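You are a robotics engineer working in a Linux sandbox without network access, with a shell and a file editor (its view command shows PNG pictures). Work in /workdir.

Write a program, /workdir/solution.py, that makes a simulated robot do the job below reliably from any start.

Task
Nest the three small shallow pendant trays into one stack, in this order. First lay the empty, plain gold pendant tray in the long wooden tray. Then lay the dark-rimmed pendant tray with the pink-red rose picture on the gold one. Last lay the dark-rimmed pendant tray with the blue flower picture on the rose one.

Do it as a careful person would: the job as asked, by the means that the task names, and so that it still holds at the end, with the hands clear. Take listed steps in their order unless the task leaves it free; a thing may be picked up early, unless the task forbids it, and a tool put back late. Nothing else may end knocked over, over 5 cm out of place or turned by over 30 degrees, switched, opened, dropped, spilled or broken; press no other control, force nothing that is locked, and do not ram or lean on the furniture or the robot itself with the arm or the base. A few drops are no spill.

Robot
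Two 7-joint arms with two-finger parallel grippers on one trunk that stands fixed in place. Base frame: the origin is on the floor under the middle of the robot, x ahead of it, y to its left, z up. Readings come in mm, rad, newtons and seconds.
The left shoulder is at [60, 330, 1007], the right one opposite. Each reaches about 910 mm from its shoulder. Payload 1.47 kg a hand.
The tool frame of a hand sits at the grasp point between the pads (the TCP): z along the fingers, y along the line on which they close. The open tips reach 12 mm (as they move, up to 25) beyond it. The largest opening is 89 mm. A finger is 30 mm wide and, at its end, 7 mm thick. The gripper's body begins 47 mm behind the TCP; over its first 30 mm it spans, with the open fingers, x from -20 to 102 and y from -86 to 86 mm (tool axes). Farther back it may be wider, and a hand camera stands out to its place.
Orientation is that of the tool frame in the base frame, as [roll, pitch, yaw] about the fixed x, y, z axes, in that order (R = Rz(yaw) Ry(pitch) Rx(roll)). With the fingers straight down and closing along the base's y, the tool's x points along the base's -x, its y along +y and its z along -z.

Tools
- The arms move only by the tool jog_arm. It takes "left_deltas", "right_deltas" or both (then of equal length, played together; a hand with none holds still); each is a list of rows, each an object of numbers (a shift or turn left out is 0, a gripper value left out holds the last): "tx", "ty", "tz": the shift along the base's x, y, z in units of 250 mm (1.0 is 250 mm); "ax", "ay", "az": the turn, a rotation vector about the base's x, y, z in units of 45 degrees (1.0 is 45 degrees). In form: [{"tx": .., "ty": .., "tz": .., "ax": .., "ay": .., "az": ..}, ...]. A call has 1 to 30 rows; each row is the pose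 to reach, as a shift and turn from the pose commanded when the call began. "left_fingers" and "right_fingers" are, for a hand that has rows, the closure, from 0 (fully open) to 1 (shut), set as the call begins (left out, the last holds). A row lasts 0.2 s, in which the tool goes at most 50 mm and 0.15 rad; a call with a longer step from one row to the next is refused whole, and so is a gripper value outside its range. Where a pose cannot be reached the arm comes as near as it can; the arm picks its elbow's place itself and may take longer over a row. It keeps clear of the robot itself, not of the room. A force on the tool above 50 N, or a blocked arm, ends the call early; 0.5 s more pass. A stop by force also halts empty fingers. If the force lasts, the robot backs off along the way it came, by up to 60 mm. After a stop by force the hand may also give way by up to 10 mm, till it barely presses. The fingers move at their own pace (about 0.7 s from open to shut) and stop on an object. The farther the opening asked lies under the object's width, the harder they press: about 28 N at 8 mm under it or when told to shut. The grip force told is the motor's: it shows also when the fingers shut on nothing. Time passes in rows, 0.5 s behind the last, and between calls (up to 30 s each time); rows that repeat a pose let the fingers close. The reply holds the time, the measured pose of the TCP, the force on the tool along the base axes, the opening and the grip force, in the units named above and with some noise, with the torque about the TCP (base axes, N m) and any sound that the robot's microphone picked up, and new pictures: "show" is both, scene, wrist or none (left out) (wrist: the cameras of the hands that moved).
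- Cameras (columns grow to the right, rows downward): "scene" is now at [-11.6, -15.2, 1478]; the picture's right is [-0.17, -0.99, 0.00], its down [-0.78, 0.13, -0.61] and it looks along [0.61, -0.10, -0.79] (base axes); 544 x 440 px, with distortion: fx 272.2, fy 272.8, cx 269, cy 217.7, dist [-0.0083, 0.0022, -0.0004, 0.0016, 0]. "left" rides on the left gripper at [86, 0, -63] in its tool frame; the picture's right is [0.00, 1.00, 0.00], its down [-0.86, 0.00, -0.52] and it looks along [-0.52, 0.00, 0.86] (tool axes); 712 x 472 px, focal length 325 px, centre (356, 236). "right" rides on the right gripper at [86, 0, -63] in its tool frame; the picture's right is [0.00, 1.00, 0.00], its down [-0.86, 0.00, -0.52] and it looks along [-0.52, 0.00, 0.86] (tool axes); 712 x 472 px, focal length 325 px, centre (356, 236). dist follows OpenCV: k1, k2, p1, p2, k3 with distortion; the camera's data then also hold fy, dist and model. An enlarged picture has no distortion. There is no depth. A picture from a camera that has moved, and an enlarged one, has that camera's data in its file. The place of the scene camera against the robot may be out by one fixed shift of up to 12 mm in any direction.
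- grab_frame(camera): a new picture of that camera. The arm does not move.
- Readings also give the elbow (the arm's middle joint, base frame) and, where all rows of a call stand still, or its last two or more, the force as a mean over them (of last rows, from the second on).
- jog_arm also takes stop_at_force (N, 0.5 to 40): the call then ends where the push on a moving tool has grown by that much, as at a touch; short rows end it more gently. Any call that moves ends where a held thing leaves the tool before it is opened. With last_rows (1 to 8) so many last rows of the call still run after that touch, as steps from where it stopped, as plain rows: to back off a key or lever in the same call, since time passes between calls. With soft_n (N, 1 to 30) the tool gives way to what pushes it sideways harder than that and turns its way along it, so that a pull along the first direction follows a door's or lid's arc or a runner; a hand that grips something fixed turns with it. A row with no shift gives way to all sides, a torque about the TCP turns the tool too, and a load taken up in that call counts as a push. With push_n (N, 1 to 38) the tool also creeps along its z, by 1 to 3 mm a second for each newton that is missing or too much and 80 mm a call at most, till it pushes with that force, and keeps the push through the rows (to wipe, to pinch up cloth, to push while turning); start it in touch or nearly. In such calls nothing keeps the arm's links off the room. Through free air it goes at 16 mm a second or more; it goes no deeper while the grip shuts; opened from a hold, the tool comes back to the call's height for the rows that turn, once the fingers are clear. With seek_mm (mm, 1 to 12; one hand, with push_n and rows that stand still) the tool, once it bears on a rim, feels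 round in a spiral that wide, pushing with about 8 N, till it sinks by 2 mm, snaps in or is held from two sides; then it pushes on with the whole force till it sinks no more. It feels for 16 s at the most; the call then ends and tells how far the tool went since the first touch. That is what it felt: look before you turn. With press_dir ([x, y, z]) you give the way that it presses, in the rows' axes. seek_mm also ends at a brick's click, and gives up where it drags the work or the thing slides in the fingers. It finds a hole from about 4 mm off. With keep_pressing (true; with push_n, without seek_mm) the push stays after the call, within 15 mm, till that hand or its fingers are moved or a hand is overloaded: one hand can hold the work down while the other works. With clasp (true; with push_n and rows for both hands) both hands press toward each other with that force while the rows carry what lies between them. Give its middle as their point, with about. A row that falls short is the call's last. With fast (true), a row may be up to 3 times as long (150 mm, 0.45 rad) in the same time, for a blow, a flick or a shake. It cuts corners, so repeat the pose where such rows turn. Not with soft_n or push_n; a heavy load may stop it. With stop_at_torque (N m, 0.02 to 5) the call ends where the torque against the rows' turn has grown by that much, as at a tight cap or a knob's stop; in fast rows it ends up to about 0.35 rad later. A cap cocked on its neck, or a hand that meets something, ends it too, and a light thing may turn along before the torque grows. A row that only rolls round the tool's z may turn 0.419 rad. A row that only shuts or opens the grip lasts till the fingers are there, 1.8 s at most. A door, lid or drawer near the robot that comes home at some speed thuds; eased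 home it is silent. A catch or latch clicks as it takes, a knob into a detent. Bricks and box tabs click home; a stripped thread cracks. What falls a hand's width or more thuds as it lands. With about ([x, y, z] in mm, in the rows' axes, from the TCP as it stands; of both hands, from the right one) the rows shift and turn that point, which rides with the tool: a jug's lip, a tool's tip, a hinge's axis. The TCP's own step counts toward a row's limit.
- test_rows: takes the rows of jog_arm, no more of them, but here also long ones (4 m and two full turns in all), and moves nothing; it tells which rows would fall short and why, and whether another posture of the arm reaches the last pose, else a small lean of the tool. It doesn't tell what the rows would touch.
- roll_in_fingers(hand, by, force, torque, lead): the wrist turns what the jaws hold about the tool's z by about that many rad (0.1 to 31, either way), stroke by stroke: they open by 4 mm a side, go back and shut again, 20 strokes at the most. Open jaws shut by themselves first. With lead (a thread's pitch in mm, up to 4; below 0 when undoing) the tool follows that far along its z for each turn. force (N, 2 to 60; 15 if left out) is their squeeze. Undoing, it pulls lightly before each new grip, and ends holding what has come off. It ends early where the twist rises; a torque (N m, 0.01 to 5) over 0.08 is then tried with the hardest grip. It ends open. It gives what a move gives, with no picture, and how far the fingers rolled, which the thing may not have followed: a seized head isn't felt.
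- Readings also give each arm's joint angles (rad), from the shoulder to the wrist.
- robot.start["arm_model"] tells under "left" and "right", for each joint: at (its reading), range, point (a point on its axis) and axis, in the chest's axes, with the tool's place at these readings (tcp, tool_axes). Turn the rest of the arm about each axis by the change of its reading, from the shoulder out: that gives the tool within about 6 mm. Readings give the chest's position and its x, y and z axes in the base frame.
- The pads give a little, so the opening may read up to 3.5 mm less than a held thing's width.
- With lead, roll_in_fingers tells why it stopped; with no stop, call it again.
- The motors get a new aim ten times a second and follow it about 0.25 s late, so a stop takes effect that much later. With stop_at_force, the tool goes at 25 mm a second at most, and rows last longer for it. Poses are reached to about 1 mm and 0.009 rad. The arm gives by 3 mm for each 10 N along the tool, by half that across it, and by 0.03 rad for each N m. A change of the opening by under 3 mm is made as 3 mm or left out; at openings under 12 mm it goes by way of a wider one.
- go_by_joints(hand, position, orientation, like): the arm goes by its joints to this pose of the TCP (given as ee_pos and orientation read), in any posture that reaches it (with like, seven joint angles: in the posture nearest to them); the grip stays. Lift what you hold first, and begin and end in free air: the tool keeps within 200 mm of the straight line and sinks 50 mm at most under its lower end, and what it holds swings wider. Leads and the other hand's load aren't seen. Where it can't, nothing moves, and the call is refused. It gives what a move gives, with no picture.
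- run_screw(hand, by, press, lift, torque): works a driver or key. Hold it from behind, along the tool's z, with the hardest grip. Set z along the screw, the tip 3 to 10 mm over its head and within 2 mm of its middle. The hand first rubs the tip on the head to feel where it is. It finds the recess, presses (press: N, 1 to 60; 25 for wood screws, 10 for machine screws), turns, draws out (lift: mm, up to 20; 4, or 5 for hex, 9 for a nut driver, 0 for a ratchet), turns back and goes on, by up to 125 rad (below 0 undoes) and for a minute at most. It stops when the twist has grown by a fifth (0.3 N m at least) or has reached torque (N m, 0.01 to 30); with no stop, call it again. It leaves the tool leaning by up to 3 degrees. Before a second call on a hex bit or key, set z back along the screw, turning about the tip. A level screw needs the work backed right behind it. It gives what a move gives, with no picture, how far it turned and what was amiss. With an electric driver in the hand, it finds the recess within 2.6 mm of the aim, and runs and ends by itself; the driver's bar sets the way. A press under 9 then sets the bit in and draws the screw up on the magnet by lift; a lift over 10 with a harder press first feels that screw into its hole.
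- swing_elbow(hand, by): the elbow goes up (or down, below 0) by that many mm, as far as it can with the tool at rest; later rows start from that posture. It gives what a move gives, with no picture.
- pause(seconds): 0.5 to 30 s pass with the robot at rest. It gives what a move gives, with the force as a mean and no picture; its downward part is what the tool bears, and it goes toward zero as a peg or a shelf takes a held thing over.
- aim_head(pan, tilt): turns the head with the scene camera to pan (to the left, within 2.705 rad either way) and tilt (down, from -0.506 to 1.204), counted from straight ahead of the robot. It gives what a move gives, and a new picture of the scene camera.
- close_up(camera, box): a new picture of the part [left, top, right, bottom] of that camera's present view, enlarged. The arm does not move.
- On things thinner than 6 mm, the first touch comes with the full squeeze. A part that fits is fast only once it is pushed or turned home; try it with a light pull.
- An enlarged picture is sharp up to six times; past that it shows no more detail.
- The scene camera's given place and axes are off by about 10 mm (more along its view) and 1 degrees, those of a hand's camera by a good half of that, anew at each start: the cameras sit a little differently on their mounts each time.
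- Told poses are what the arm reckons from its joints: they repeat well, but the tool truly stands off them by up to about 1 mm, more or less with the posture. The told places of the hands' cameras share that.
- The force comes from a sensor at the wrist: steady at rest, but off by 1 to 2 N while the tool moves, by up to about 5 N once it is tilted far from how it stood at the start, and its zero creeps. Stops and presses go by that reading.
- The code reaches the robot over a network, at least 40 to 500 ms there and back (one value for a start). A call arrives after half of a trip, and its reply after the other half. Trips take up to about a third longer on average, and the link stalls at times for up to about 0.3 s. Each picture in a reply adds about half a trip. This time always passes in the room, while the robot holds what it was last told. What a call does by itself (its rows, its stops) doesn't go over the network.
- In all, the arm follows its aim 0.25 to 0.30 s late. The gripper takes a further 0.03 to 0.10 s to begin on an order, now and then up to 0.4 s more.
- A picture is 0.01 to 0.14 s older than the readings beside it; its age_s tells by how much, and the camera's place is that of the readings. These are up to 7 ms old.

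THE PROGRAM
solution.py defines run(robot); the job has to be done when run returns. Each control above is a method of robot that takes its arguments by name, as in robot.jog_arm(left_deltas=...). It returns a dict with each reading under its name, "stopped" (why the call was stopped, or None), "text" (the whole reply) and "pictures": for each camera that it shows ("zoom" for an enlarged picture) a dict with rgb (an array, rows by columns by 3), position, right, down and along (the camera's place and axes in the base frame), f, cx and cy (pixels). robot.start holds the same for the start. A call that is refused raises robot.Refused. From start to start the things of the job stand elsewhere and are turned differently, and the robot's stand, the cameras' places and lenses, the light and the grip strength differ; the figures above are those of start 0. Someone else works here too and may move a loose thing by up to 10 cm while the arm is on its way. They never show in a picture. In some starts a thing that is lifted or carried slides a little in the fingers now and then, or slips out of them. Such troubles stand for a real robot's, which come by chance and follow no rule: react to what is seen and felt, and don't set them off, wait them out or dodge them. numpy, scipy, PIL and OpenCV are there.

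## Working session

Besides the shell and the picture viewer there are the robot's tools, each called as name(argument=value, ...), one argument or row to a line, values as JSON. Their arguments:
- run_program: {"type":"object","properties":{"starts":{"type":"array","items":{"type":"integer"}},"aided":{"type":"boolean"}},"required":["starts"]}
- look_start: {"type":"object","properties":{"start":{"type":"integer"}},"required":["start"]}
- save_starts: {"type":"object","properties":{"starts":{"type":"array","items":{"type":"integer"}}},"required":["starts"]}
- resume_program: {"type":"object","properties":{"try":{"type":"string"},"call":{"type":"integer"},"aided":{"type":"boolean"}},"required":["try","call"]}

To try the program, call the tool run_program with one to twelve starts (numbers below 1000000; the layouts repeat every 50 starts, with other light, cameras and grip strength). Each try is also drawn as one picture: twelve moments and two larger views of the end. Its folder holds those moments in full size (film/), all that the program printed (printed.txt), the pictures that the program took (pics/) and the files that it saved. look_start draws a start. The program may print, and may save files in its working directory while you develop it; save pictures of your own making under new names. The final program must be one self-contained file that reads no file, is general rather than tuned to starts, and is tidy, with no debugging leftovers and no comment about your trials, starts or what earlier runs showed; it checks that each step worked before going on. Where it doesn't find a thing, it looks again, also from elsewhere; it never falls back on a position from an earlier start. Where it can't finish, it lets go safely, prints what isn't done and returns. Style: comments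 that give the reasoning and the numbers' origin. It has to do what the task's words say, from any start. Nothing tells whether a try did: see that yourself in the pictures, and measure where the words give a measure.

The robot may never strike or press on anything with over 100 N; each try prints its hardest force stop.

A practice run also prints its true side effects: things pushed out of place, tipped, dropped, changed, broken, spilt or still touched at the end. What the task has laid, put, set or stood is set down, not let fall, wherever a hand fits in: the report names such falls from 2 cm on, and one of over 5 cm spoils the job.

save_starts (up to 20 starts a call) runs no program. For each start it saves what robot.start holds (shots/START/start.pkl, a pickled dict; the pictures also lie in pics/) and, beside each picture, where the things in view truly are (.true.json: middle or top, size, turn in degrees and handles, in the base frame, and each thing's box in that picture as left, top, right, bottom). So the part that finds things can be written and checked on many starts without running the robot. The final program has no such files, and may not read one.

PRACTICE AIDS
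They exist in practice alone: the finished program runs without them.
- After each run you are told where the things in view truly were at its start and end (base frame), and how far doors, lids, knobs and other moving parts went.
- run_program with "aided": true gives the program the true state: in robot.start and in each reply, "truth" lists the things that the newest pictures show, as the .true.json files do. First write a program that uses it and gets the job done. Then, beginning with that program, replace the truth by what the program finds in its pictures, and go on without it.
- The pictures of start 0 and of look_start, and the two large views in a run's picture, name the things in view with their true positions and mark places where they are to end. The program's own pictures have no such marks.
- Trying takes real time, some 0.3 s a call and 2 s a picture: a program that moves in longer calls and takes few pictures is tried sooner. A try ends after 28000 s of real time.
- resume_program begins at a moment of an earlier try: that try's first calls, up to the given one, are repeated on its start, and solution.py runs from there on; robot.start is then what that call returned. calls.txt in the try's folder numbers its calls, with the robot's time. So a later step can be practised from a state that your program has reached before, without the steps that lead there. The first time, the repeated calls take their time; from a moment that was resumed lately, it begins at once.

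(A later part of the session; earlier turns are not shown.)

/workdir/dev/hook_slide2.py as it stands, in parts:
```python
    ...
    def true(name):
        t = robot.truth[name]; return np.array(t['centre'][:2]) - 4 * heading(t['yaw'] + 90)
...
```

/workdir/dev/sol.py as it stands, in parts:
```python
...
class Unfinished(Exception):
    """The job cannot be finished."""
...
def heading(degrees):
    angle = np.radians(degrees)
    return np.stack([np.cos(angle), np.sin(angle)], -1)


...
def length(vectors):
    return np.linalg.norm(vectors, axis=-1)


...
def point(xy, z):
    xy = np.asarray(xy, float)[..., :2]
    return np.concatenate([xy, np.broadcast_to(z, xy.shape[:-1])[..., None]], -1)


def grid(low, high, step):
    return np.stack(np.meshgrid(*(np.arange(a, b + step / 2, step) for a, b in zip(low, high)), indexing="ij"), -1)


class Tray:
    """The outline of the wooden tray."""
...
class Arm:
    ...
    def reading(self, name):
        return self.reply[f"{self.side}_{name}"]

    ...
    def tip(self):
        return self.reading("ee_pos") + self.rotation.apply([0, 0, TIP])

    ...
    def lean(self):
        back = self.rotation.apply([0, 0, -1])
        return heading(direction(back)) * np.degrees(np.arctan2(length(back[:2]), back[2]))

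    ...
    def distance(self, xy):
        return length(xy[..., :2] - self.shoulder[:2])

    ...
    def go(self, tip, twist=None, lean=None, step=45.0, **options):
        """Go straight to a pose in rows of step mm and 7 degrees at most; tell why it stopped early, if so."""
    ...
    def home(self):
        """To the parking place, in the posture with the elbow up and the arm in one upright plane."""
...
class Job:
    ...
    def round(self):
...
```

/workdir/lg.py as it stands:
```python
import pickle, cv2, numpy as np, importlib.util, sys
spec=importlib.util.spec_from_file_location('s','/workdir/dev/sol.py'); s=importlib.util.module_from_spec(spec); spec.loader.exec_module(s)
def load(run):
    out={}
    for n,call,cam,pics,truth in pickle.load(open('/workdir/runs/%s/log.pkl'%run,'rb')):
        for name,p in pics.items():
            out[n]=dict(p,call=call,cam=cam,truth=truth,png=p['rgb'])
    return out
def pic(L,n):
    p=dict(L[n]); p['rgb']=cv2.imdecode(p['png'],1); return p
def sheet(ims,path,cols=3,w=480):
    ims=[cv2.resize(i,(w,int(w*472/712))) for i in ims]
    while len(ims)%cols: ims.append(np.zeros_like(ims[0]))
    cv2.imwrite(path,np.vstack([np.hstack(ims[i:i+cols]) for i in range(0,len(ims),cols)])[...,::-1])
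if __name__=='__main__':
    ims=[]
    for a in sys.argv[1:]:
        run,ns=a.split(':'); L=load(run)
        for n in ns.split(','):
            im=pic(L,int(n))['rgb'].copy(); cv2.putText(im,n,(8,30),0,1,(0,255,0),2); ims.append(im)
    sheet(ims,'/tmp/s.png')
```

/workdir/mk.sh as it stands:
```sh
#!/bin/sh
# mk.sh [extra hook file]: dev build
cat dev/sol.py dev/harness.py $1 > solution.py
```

```bash
cd /workdir && python b2.py 019_start108 | head -48;  python b2.py 019_start3 | tail -48 | head -40; python b2.py 019_start14 | head -40
```

```text
===== 019_start108
 surve
 calib#22 r e 650,-340 t0 z763 e41 T600,-29,-4 pick_0 td0.0 !gold is not in fingers
#39 r e 704,-277 t1 z763 e41 T600,-29,-4 pick_0 td0.2 DROP
#55 r e 658,20 t1 z777 e81 T600,-29,-4 pick_0 low660,-25 td-0.3
#77 r e 659,-28 t0 z767 e69 T600,-29,-4 pick_0 td-0.2 DROP
#94 r e 547,-62 t20 z780 e127 T600,-29,-4 pick_0 low545,-30 td-0.1
#115 r e 546,-42 t2 z767 e127 T600,-29,-4 pick_0 td-0.1 DROP
#131 r e 532,31 t0 z777 e93 T606,-27,-4 pick_0 low540,80 td-0.2
 calib#167 l e 543,76 t1 z763 e104 T607,-26,-4 pick_0 td0.3 lay low606,-25 td-0.1
#186 l e 607,-26 t1 z767 e18 T607,-26,-4 laid=True
#194 l r 564,308 t0 z763 e199 T607,-26,-4 pick_0 td0.2 DROP
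#214 r r 612,-63 t20 z778 e175 T607,-26,-4 nudge
#225 r r 613,-60 t0 z767 e175 T607,-26,-4 slide >669,-36 td0.1
#239 r r 667,-36 t0 z767 e175 T607,-26,-4 pick_0 td0.1 DROP
#255 r r 635,8 t0 z767 e178 T606,-25,-3 slide >671,-20 td0.0
#269 r r 670,-20 t0 z767 e178 T607,-25,-3 pick_0 td0.0 DROP
#285 r r 626,4 t0 z767 e201 T606,-25,-4 slide >670,-20 td0.1
#299 r r 669,-20 t0 z767 e200 T606,-25,-4 pick_0 td0.1 lay low609,-25 td-0.1
#321 r r 609,-25 t0 z770 e197 T606,-24,-3 laid=True
#329 r b 574,-231 t0 z763 e194 T606,-24,-3 pick_0 td0.2 DROP
#346 r b 603,-53 t12 z775 e221 T606,-24,-3 slide >543,-29 td0.9
#361 r b 576,-43 t0 z767 e218 T595,-19,-3 slide >536,-27 td-0.6
#375 r b 537,-28 t0 z767 e218 T595,-19,-3 pick_0 td-0.1 DROP
#391 r b 602,-33 t16 z777 e273 T595,-19,-3 nudge
#401 r b 609,-40 t7 z772 e270 T595,-19,-3 slide >633,-120 td-0.2
#417 r b 626,-109 t6 z771 e267 T613,-85,-7 slide >666,-97 td0.1
#434 r b 639,-104 t6 z771 e265 T623,-82,-6 slide >679,-92 td0.1
#449 r b 654,-99 t6 z771 e261 T634,-79,-6 slide >706,-91 td0.5
#464 r b 674,-95 t6 z771 e262 T654,-75,-6 slide >722,-87 td0.3
#479 r b 696,-90 t5 z771 e261 T673,-71,-5 slide >732,-90 td0.5
#493 r b 709,-90 t5 z771 e264 T684,-71,-5 slide >729,-98 td0.3
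#507 r b 714,-91 t5 z771 e264 T689,-72,-5 slide >726,-103 td0.4
#521 r b 715,-93 t5 z771 e264 T690,-73,-5 slide >727,-105 td0.6
#535 r b 717,-94 t0 z767 e264 T691,-74,-5 slide >733,-102 td0.2
#549 r b 736,-103 t0 z767 e264 T691,-74,-5 slide >756,-87 td0.8
#563 r b 755,-85 t0 z767 e264 T691,-73,-5 slide >739,-97 td0.2
#577 r b 737,-98 t0 z767 e264 T691,-74,-5 slide >757,-86 td-0.5
#591 r b 757,-85 t0 z767 e264 T691,-73,-5 slide >741,-97 td0.4
#605 r b 738,-99 t0 z767 e264 T691,-74,-5 slide >754,-87 td-0.7
#619 r b 754,-86 t0 z767 e264 T691,-73,-5 slide >758,-70 td-0.3
#633 r b 757,-69 t0 z767 e265 T691,-73,-5 slide >757,-85 td0.2
#647 r b 756,-87 t0 z767 e265 T691,-73,-5 slide >760,-71 td0.4
#661 r b 759,-69 t0 z767 e266 T691,-73,-5 slide >755,-85 td0.5
#675 r b 754,-88 t0 z767 e266 T691,-73,-5 slide >758,-72 td0.3
#689 r b 759,-70 t0 z767 e266 T691,-73,-5 slide >759,-86 td0.5
#703 r b 758,-89 t0 z767 e266 T691,-73,-5 slide >758,-73 td0.5
#717 r b 757,-69 t0 z767 e266 T691,-73,-5 slide >757,-85 td0.5
#207 l r 651,12 t7 z772 e183 T679,-76,-85 slide >639,24 td-0.9
#221 l r 650,12 t6 z771 e182 T679,-76,-85 slide >642,28 td-1.6
#235 l r 650,14 t6 z771 e181 T678,-75,-85 slide >638,26 td-1.6
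#249 l r 650,14 t6 z771 e182 T678,-75,-85 slide >642,30 td-1.1
#263 l r 649,15 t6 z771 e182 T678,-74,-85 slide >637,27 td-1.7
#277 l r 649,16 t6 z771 e181 T678,-74,-85 slide >641,32 td-1.4
#291 l r 649,17 t6 z771 e181 T677,-73,-85 slide >637,29 td-1.2
#305 l r 648,18 t6 z771 e182 T677,-73,-85 slide >644,34 td-1.1
#319 l r 648,18 t6 z771 e181 T677,-73,-85 slide >636,30 td-1.1
#333 l r 648,19 t5 z771 e182 T677,-73,-85 slide >636,31 td-0.8
#347 l r 648,19 t5 z771 e182 T677,-73,-85 slide >644,35 td-1.0
#361 l r 648,20 t5 z771 e182 T677,-73,-85 slide >636,32 td-1.1
#375 l r 648,20 t5 z771 e182 T677,-73,-85 slide >636,32 td-1.1
#389 l r 648,21 t5 z771 e183 T677,-73,-85 pick_0 !"stopped in row 19 left hand
#400 l r 647,20 t6 z771 e183 T677,-73,-85 slide >643,36 td-1.1
#414 l r 648,21 t5 z771 e182 T677,-73,-85 slide >636,33 td-1.4
#428 l r 647,21 t5 z771 e182 T677,-73,-85 slide >635,33 td-1.4
#442 l r 646,22 t5 z770 e182 T677,-73,-85 slide >634,34 td-1.3
#456 l r 640,31 t4 z770 e186 T677,-73,-85 slide >636,15 td-1.7
#470 l r 640,26 t4 z770 e180 T677,-73,-85 slide >652,38 td-1.0
#484 l r 650,37 t0 z767 e179 T677,-73,-85 slide >638,25 td-0.8
#498 l r 638,25 t0 z767 e177 T676,-73,-84 slide >650,37 td-0.8
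#512 l r 650,36 t0 z767 e177 T676,-73,-84 slide >638,24 td-0.5
#526 l r 638,24 t0 z767 e174 T675,-74,-84 slide >650,36 td-0.6
#540 l r 650,38 t0 z767 e174 T675,-74,-84 slide >638,26 td-0.7
#554 l r 638,24 t0 z767 e174 T675,-74,-84 slide >650,36 td-0.7
#568 l r 650,37 t0 z767 e174 T675,-74,-84 slide >638,25 td-0.9
#582 l r 637,24 t0 z767 e173 T674,-74,-84 slide >653,36 td-0.9
#596 l r 651,35 t0 z767 e173 T674,-74,-84 slide >639,23 td-1.2
#610 l r 639,23 t0 z767 e174 T674,-74,-84 slide >651,35 td-0.8
#624 l r 648,32 t0 z767 e174 T674,-74,-84 slide >636,20 td-1.0
#638 l r 636,20 t0 z767 e172 T674,-75,-84 pick_0 td2.0 !fingers did not come down be
#651 l r 636,19 t0 z767 e172 T674,-75,-84 slide >648,31 td-0.5
#665 l r 647,30 t0 z767 e172 T674,-75,-84 slide >635,18 td-0.9
#679 l r 635,18 t0 z767 e171 T673,-75,-84 pick_0 td1.9 !rose is not in fingers
#694 l r 637,18 t0 z767 e175 T675,-81,-84 slide >637,2 td-0.4
#709 l r 638,1 t0 z767 e171 T675,-81,-84 pick_0 td0.0 DROP
#726 l r 651,-4 t6 z771 e230 T675,-88,-83 slide >635,8 td-0.6
#740 l r 650,-4 t6 z771 e230 T675,-88,-83 slide >638,32 td-1.3
#754 l r 648,6 t6 z771 e229 T673,-78,-83 slide >636,22 td-0.6
===== 019_start14
 surve
 calib#25 r e 609,-19 t0 z763 e230 T739,61,-87 pick_0 td0.1 low630,-20 td-0.2
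#43 r e 629,-19 t0 z763 e230 T739,61,-87 pick_0 td0.0 low630,-20 td-0.3
#61 r e 630,-19 t0 z763 e230 T739,61,-87 pick_0 td0.0 low630,-20 td-0.1
#79 r e 629,-20 t0 z763 e229 T739,61,-87 slide >629,-36 td-0.4
#94 r e 630,-38 t0 z763 e229 T739,61,-87 surve pick_0 td0.3 low630,-40 td0.0
#125 r e 629,-39 t0 z763 e229 T739,61,-87 pick_0 td0.1 low630,-40 td-0.2
#143 r e 628,-40 t0 z763 e228 T739,61,-87 slide >628,-56 td-0.6
#158 r e 628,-58 t0 z763 e229 T739,61,-87 surve pick_0 td0.0 low630,-60 td-0.1
 calib#209 r e 628,-60 t0 z763 e229 T739,61,-87 pick_0 td0.0 low630,-60 td-0.1
#227 r e 628,-60 t0 z763 e229 T739,61,-87 slide >628,-76 td-0.2
#242 r e 630,-78 t1 z763 e229 T739,61,-87 surve pick_0 !gold is not where it was see
#264 r e 629,-78 t0 z763 e229 T739,61,-87 pick_0 td-0.1 low630,-65 td-0.2
#282 r e 629,-65 t0 z763 e230 T739,61,-87 pick_0 td0.0 low630,-65 !gold is not in fingers
#297 r e 630,-65 t0 z763 e229 T739,61,-87 pick_0 td-0.1 low630,-65 td0.0
#315 r e 629,-65 t0 z763 e229 T739,61,-87 slide >629,-81 td-0.3
#330 r e 630,-82 t0 z763 e229 T739,61,-87 surve pick_0 td0.2 low630,-65 td-0.1
#364 l e 632,-66 t0 z763 e230 T739,61,-87 pick_0 td0.8 low630,-65 td0.5
#387 r e 629,-63 t0 z763 e229 T739,61,-87 pick_0 td0.1 low630,-65 td-0.3
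#405 r e 630,-65 t0 z763 e229 T739,61,-87 pick_0 td-0.1 low630,-65 td-0.3
#423 r e 630,-64 t0 z763 e229 T739,61,-87 slide >630,-80 td-0.5
#438 r e 631,-81 t0 z763 e229 T739,61,-87 surve pick_0 td-0.2 low630,-65 td-0.2
#469 r e 630,-64 t0 z763 e230 T739,61,-87 pick_0 td0.1 low630,-65 td0.7
#487 r e 630,-66 t0 z763 e233 T739,61,-87 pick_0 td0.0 low630,-65 td-0.1
#508 l e 632,-66 t0 z763 e233 T739,61,-87 slide >632,-50 td-0.4
#522 l e 632,-47 t0 z763 e233 T739,61,-87 pick_0 td0.7 low630,-45 td0.4
#541 l e 630,-46 t0 z763 e233 T739,61,-87 pick_0 td0.9 low630,-45 td0.4
#559 l e 630,-44 t0 z763 e233 T739,61,-87 pick_0 td0.6 low630,-45 td0.4
#577 l e 630,-45 t0 z763 e233 T739,61,-87 slide >630,-61 td0.3
#595 r e 628,-60 t0 z763 e233 T739,61,-87 pick_0 td0.1 low630,-60 td-0.2
#613 r e 629,-60 t0 z763 e233 T739,61,-87 pick_0 td0.1 low630,-60 td0.0
#631 r e 630,-60 t0 z763 e233 T739,61,-87 slide >630,-76 td-0.4
#646 r e 630,-80 t0 z763 e233 T739,61,-87 surve pick_0 td0.1 low630,-65 td-0.4
#678 r e 629,-64 t0 z763 e236 T739,61,-87 pick_0 td0.0 low630,-65 td0.0
#696 r e 630,-65 t0 z763 e237 T739,61,-87 pick_0 td0.0 low630,-65 td-0.2
#717 l e 632,-66 t0 z763 e237 T739,61,-87 pick_0 td0.4 low630,-65 td0.5
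#740 r e 630,-63 t0 z763 e238 T739,61,-87 pick_0 td0.1 low630,-65 td-0.4
#758 r e 630,-65 t0 z763 e238 T739,61,-87 pick_0 td0.2 low630,-65 td-0.1
#779 l e 632,-66 t0 z763 e238 T739,61,-87 slide >632,-50 td-0.4Exception ignored on flushing sys.stdout:
BrokenPipeError: [Errno 32] Broken pipe
```

```bash
cd /workdir && python - <<'E'
import json,glob,numpy as np,pickle,lg
from lg import s
print(sorted(int(d.split('/')[1]) for d in glob.glob('shots/*')))
st=pickle.load(open('shots/0/start.pkl','rb')); P=np.array(st['arm_model']['left']['point']); print(P.round(1), st['arm_model']['left']['range'])
seen={}
for d in glob.glob('shots/*'):
    k=int(d.split('/')[1])%50
    for f in glob.glob(d+'/**/*.true.json',recursive=True):
        J=json.load(open(f)); J=J if isinstance(J,list) else J.get('things',J)
        for t in J:
            if t['name']=='work tray': seen[k]=t
for k,t in sorted(seen.items()):
    T=s.Tray(t['top'][:2],t['yaw']); o=[]
    for al,ac in ((0,0),(30,0),(70,0),(90,10)):
        sp=T.middle+s.grid((-al,-ac),(al,ac),5).reshape(-1,2)@T.axes
        D=np.array([s.length(sp-[60,y]) for y in (330,-330)]); o.append('%d/%d'%(D.min(),D.max(0).min()))
    print(k,t['top'][:2],t['yaw'],o)
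E
cat > dev/hook_reach.py <<'E'

def _do_reach(self):
    for arm in self.arms: arm.home()
    arm=self.arms[0]
    for r in (690,705,712,720,728,736):
        xy=arm.shoulder[:2]+r*heading(-25)
        arm.go(point(xy,800),90)
        print(r, round(float(arm.distance(arm.tip)),1), arm.tip[2].round(1), arm.lean.round(1), np.round(arm.reading('joint angles'),2))
    raise Unfinished('test')
Job.do=_do_reach
E
./mk.sh dev/hook_reach.py
```

```text
[0, 1, 2, 3, 4, 5, 6, 7, 8, 9, 10, 11, 12, 13, 14, 15, 16, 17, 18, 19]
[[ 60.  330.    0. ]
 [ 60.  330.    0. ]
 [ 44.9 430.3 274.9]
 [ 92.4 410.2 284.8]
 [395.3 241.5 229.4]
 [395.3 241.5 229.4]
 [459.  200.  132.4]] [[-3.05433, 3.05433], [-2.02458, 2.05949], [-3.05433, 3.05433], [-0.05236, 3.15905], [-3.05433, 3.05433], [-1.65806, 3.10669], [-3.05433, 3.05433]]
0 [633.0, 7.0] 138.0 ['657/664', '628/656', '589/647', '567/633']
1 [709.0, 223.0] 1.0 ['657/852', '628/829', '589/799', '567/778']
2 [703.0, 70.0] -100.0 ['693/757', '687/737', '682/712', '670/703']
3 [680.0, -72.0] -84.0 ['671/738', '663/720', '654/697', '641/687']
4 [669.0, 77.0] -83.0 ['659/732', '645/719', '627/703', '610/692']
5 [619.0, 67.0] -91.0 ['617/685', '606/668', '592/649', '577/640']
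6 [623.0, 142.0] 88.0 ['593/734', '585/714', '577/689', '564/669']
7 [633.0, 131.0] -62.0 ['606/735', '584/730', '557/725', '536/713']
8 [600.0, -29.0] -4.0 ['618/648', '593/622', '560/588', '538/566']
9 [576.0, 27.0] 97.0 ['598/627', '580/616', '558/616', '539/607']
10 [627.0, 158.0] -73.0 ['592/748', '576/736', '556/722', '538/707']
11 [594.0, 178.0] -169.0 ['555/737', '528/711', '493/679', '471/657']
12 [638.0, 153.0] -86.0 ['604/753', '594/736', '583/714', '568/695']
13 [671.0, -98.0] -12.0 ['653/745', '628/718', '595/682', '573/659']
14 [739.0, 61.0] -87.0 ['730/783', '718/770', '704/758', '688/749']
15 [705.0, -25.0] -25.0 ['713/736', '694/706', '666/670', '645/651']
16 [685.0, -21.0] 131.0 ['697/716', '688/690', '651/682', '629/670']
17 [633.0, 43.0] -74.0 ['640/683', '620/675', '595/672', '575/663']
18 [605.0, -28.0] 19.0 ['623/652', '593/634', '554/611', '532/592']
19 [651.0, 120.0] 71.0 ['627/742', '627/718', '627/685', '617/663']
```

run_program(
  starts=[8],
  aided=true,
)

```text
start 8: the program ran to its end; ended at 20 s after 11 calls; force stops 0; side effects: none; picture: runs/020_start8/film.png
truly, at the start (base frame, mm): empty pendant tray middle [652.0, -338.0, 761.0], turned -49.0 degrees; work tray top [600.0, -29.0, 764.0], turned -4.0 degrees; rose pendant middle [560.0, 308.0, 761.0], turned 109.0 degrees; bluebell pendant middle [569.0, -232.0, 761.0], turned 104.0 degrees; wooden work tray middle [600.0, -29.0, 767.0], turned -4.0 degrees; ochre-inked charm middle [811.0, 47.0, 764.0], turned -52.0 degrees
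truly, at the end (base frame, mm): empty pendant tray middle [652.0, -338.0, 761.0], turned -49.0 degrees; work tray top [600.0, -29.0, 764.0], turned -4.0 degrees; rose pendant middle [560.0, 308.0, 761.0], turned 109.0 degrees; bluebell pendant middle [569.0, -232.0, 761.0], turned 104.0 degrees; kraft price tag middle [752.0, 710.0, 760.0], turned -90.0 degrees; kraft price tag middle [755.0, 795.0, 760.0], turned -90.0 degrees; heat tool switch middle [830.0, -555.0, 814.0], slid to 0.0 (shut 0.0, open 10.0); plywood round middle [810.0, 590.0, 761.0], turned -50.0 degrees
truly, parts that move: heat tool switch slides from 0 (shut) to 10 (open) mm: 0 at the start, 0 to 0 on the way, 0 at the end; punch drawer slides from 0 (shut) to 135 (open) mm: 0 at the start, 0 to 0 on the way, 0 at the end
690 689.8 798.8 [ 0.3 -0. ] [ 0.28  0.98  0.3   1.01 -0.27  1.19 -1.46]
705 704.7 801.7 [-0.4  0.1] [ 0.3   1.04  0.29  0.88 -0.27  1.24 -1.47]
712 712.2 799.9 [-0.   0.1] [ 0.32  1.12  0.29  0.74 -0.27  1.3  -1.48]
720 719.6 798.9 [-0.1 -0.3] [ 0.36  1.23  0.27  0.54 -0.27  1.4  -1.5 ]
728 721.1 800.0 [-0.1 -0.2] [ 0.39  1.33  0.28  0.34 -0.27  1.48 -1.52]
736 721.5 799.4 [-0.1 -0.2] [ 0.39  1.32  0.27  0.37 -0.27  1.47 -1.52]
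Not finished, as test. Still to be laid: gold, rose, blue flower.
```

```bash
cd /workdir && python - <<'E'
import json,glob,numpy as np,pickle,lg
from lg import s
for k in range(20):
    T={}
    for f in glob.glob('shots/%d/**/*.true.json'%k,recursive=True):
        J=json.load(open(f)); J=J if isinstance(J,list) else J.get('things',J)
        for t in J: T[t['name']]=t
    if k==0: ref={n:t.get('centre') for n,t in T.items()}; REF={}
    g=lambda n:np.array(T[n]['centre'][:2]) if n in T else np.full(2,np.nan)
    known={'ochre-inked charm':(811,-3),'punch lever':(873,335),'flat glue brush':(808,-335),'heat tool switch':(830,-605),'circle punch':(860,335),'navy backing disc':(812,-141),'plywood round':(810,540),'purple patterned card':(795,445)}
    sh=[g(n)-v for n,v in known.items() if n in T]; sh=np.median(sh,0) if sh else np.full(2,np.nan)
    tr=T.get('work tray'); 
    print(k,'shift',sh,'tray',np.array(tr['top'][:2])-sh,tr['yaw'],' '.join('%s d%.0f'%((g(n)-sh).round(),min(s.length(g(n)-[60,y]) for y in (330,-330))) for n in('empty pendant tray','rose pendant','bluebell pendant')))
E
grep -h "  survey" runs/019_start*/debug.txt | cut -c1-70 | awk 'NR%1==0' | sort | uniq | head -20
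```

```text
0 shift [nan nan] tray [nan nan] 138.0 [nan nan] d548 [nan nan] d718 [nan nan] d658
1 shift [ 0. 50.] tray [709. 173.] 1.0 [ 717. -310.] d661 [600. 370.] d547 [ 629. -369.] d569
2 shift [nan nan] tray [nan nan] -100.0 [nan nan] d560 [nan nan] d708 [nan nan] d683
3 shift [nan nan] tray [nan nan] -84.0 [nan nan] d680 [nan nan] d691 [nan nan] d487
4 shift [  0. 100.] tray [669. -23.] -83.0 [ 599. -256.] d566 [671. 390.] d632 [ 524. -168.] d533
5 shift [nan nan] tray [nan nan] -91.0 [nan nan] d764 [nan nan] d685 [nan nan] d481
6 shift [ 50. 100.] tray [573.  42.] 88.0 [ 673. -316.] d673 [632. 277.] d624 [ 675. -121.] d733
7 shift [nan nan] tray [nan nan] -62.0 [nan nan] d573 [nan nan] d629 [nan nan] d617
8 shift [ 0. 50.] tray [600. -79.] -4.0 [ 652. -388.] d592 [560. 258.] d500 [ 569. -282.] d518
9 shift [nan nan] tray [nan nan] 97.0 [nan nan] d625 [nan nan] d535 [nan nan] d563
10 shift [nan nan] tray [nan nan] -73.0 [nan nan] d499 [nan nan] d554 [nan nan] d648
11 shift [nan nan] tray [nan nan] -169.0 [nan nan] d557 [nan nan] d628 [nan nan] d516
12 shift [0. 0.] tray [638. 153.] -86.0 [528. -93.] d525 [558. 414.] d505 [ 522. -433.] d473
13 shift [nan nan] tray [nan nan] -12.0 [nan nan] d572 [nan nan] d783 [nan nan] d597
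14 shift [100.   99.5] tray [639.  -38.5] -87.0 [ 506. -124.] d626 [544.  80.] d603 [ 503. -294.] d560
15 shift [nan nan] tray [nan nan] -25.0 [nan nan] d752 [nan nan] dnan [nan nan] d766
16 shift [nan nan] tray [nan nan] 131.0 [nan nan] d644 [nan nan] d615 [nan nan] d743
17 shift [ 0.  50.5] tray [633.   -7.5] -74.0 [ 656. -212.] d619 [492. 374.] d442 [ 619. -394.] d559
18 shift [ 0. 50.] tray [605. -78.] 19.0 [ 632. -383.] d572 [710. 232.] d652 [ 708. -348.] d649
19 shift [ 50. 100.] tray [601.  20.] 71.0 [ 651. -348.] d646 [680. 323.] d676 [ 551. -253.] d569
   survey  -> None (Tray([604. 152.] 105.0), (452.0, 0.0), [ 484. -106
   survey  -> None (Tray([604. 152.] 105.0), (452.0, 0.0), [ 576. -112
   survey  -> None (Tray([608. 124.] 105.0), (522.0, 0.0), [906. -42.]
   survey  -> None (Tray([620. 160.] 95.0), (450.0, 0.0), [504. -86.],
   survey  -> None (Tray([632. -40.] 175.0), (480.0, 0.0), [ 660. -360
   survey  -> None (Tray([636. 140.] 120.0), (522.0, 0.0), [ 630. -376
   survey  -> None (Tray([700. -84.] 95.0), (540.0, 0.0), [ 754. -320.
   survey  -> None (Tray([744.  28.] 95.0), (572.0, 0.0), [ 630. -112.
   survey  -> None (Tray([744.  28.] 95.0), (572.0, 0.0), [ 630. -114.
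   survey  -> None (Tray([744.  28.] 95.0), (572.0, 0.0), [ 630. -116.
   survey  -> None (Tray([744.  28.] 95.0), (572.0, 0.0), [610. -52.],
   survey  -> None (Tray([744.  28.] 95.0), (572.0, 0.0), [628. -92.],
   survey  -> None (Tray([744.  28.] 95.0), (572.0, 0.0), [630. -72.],
```

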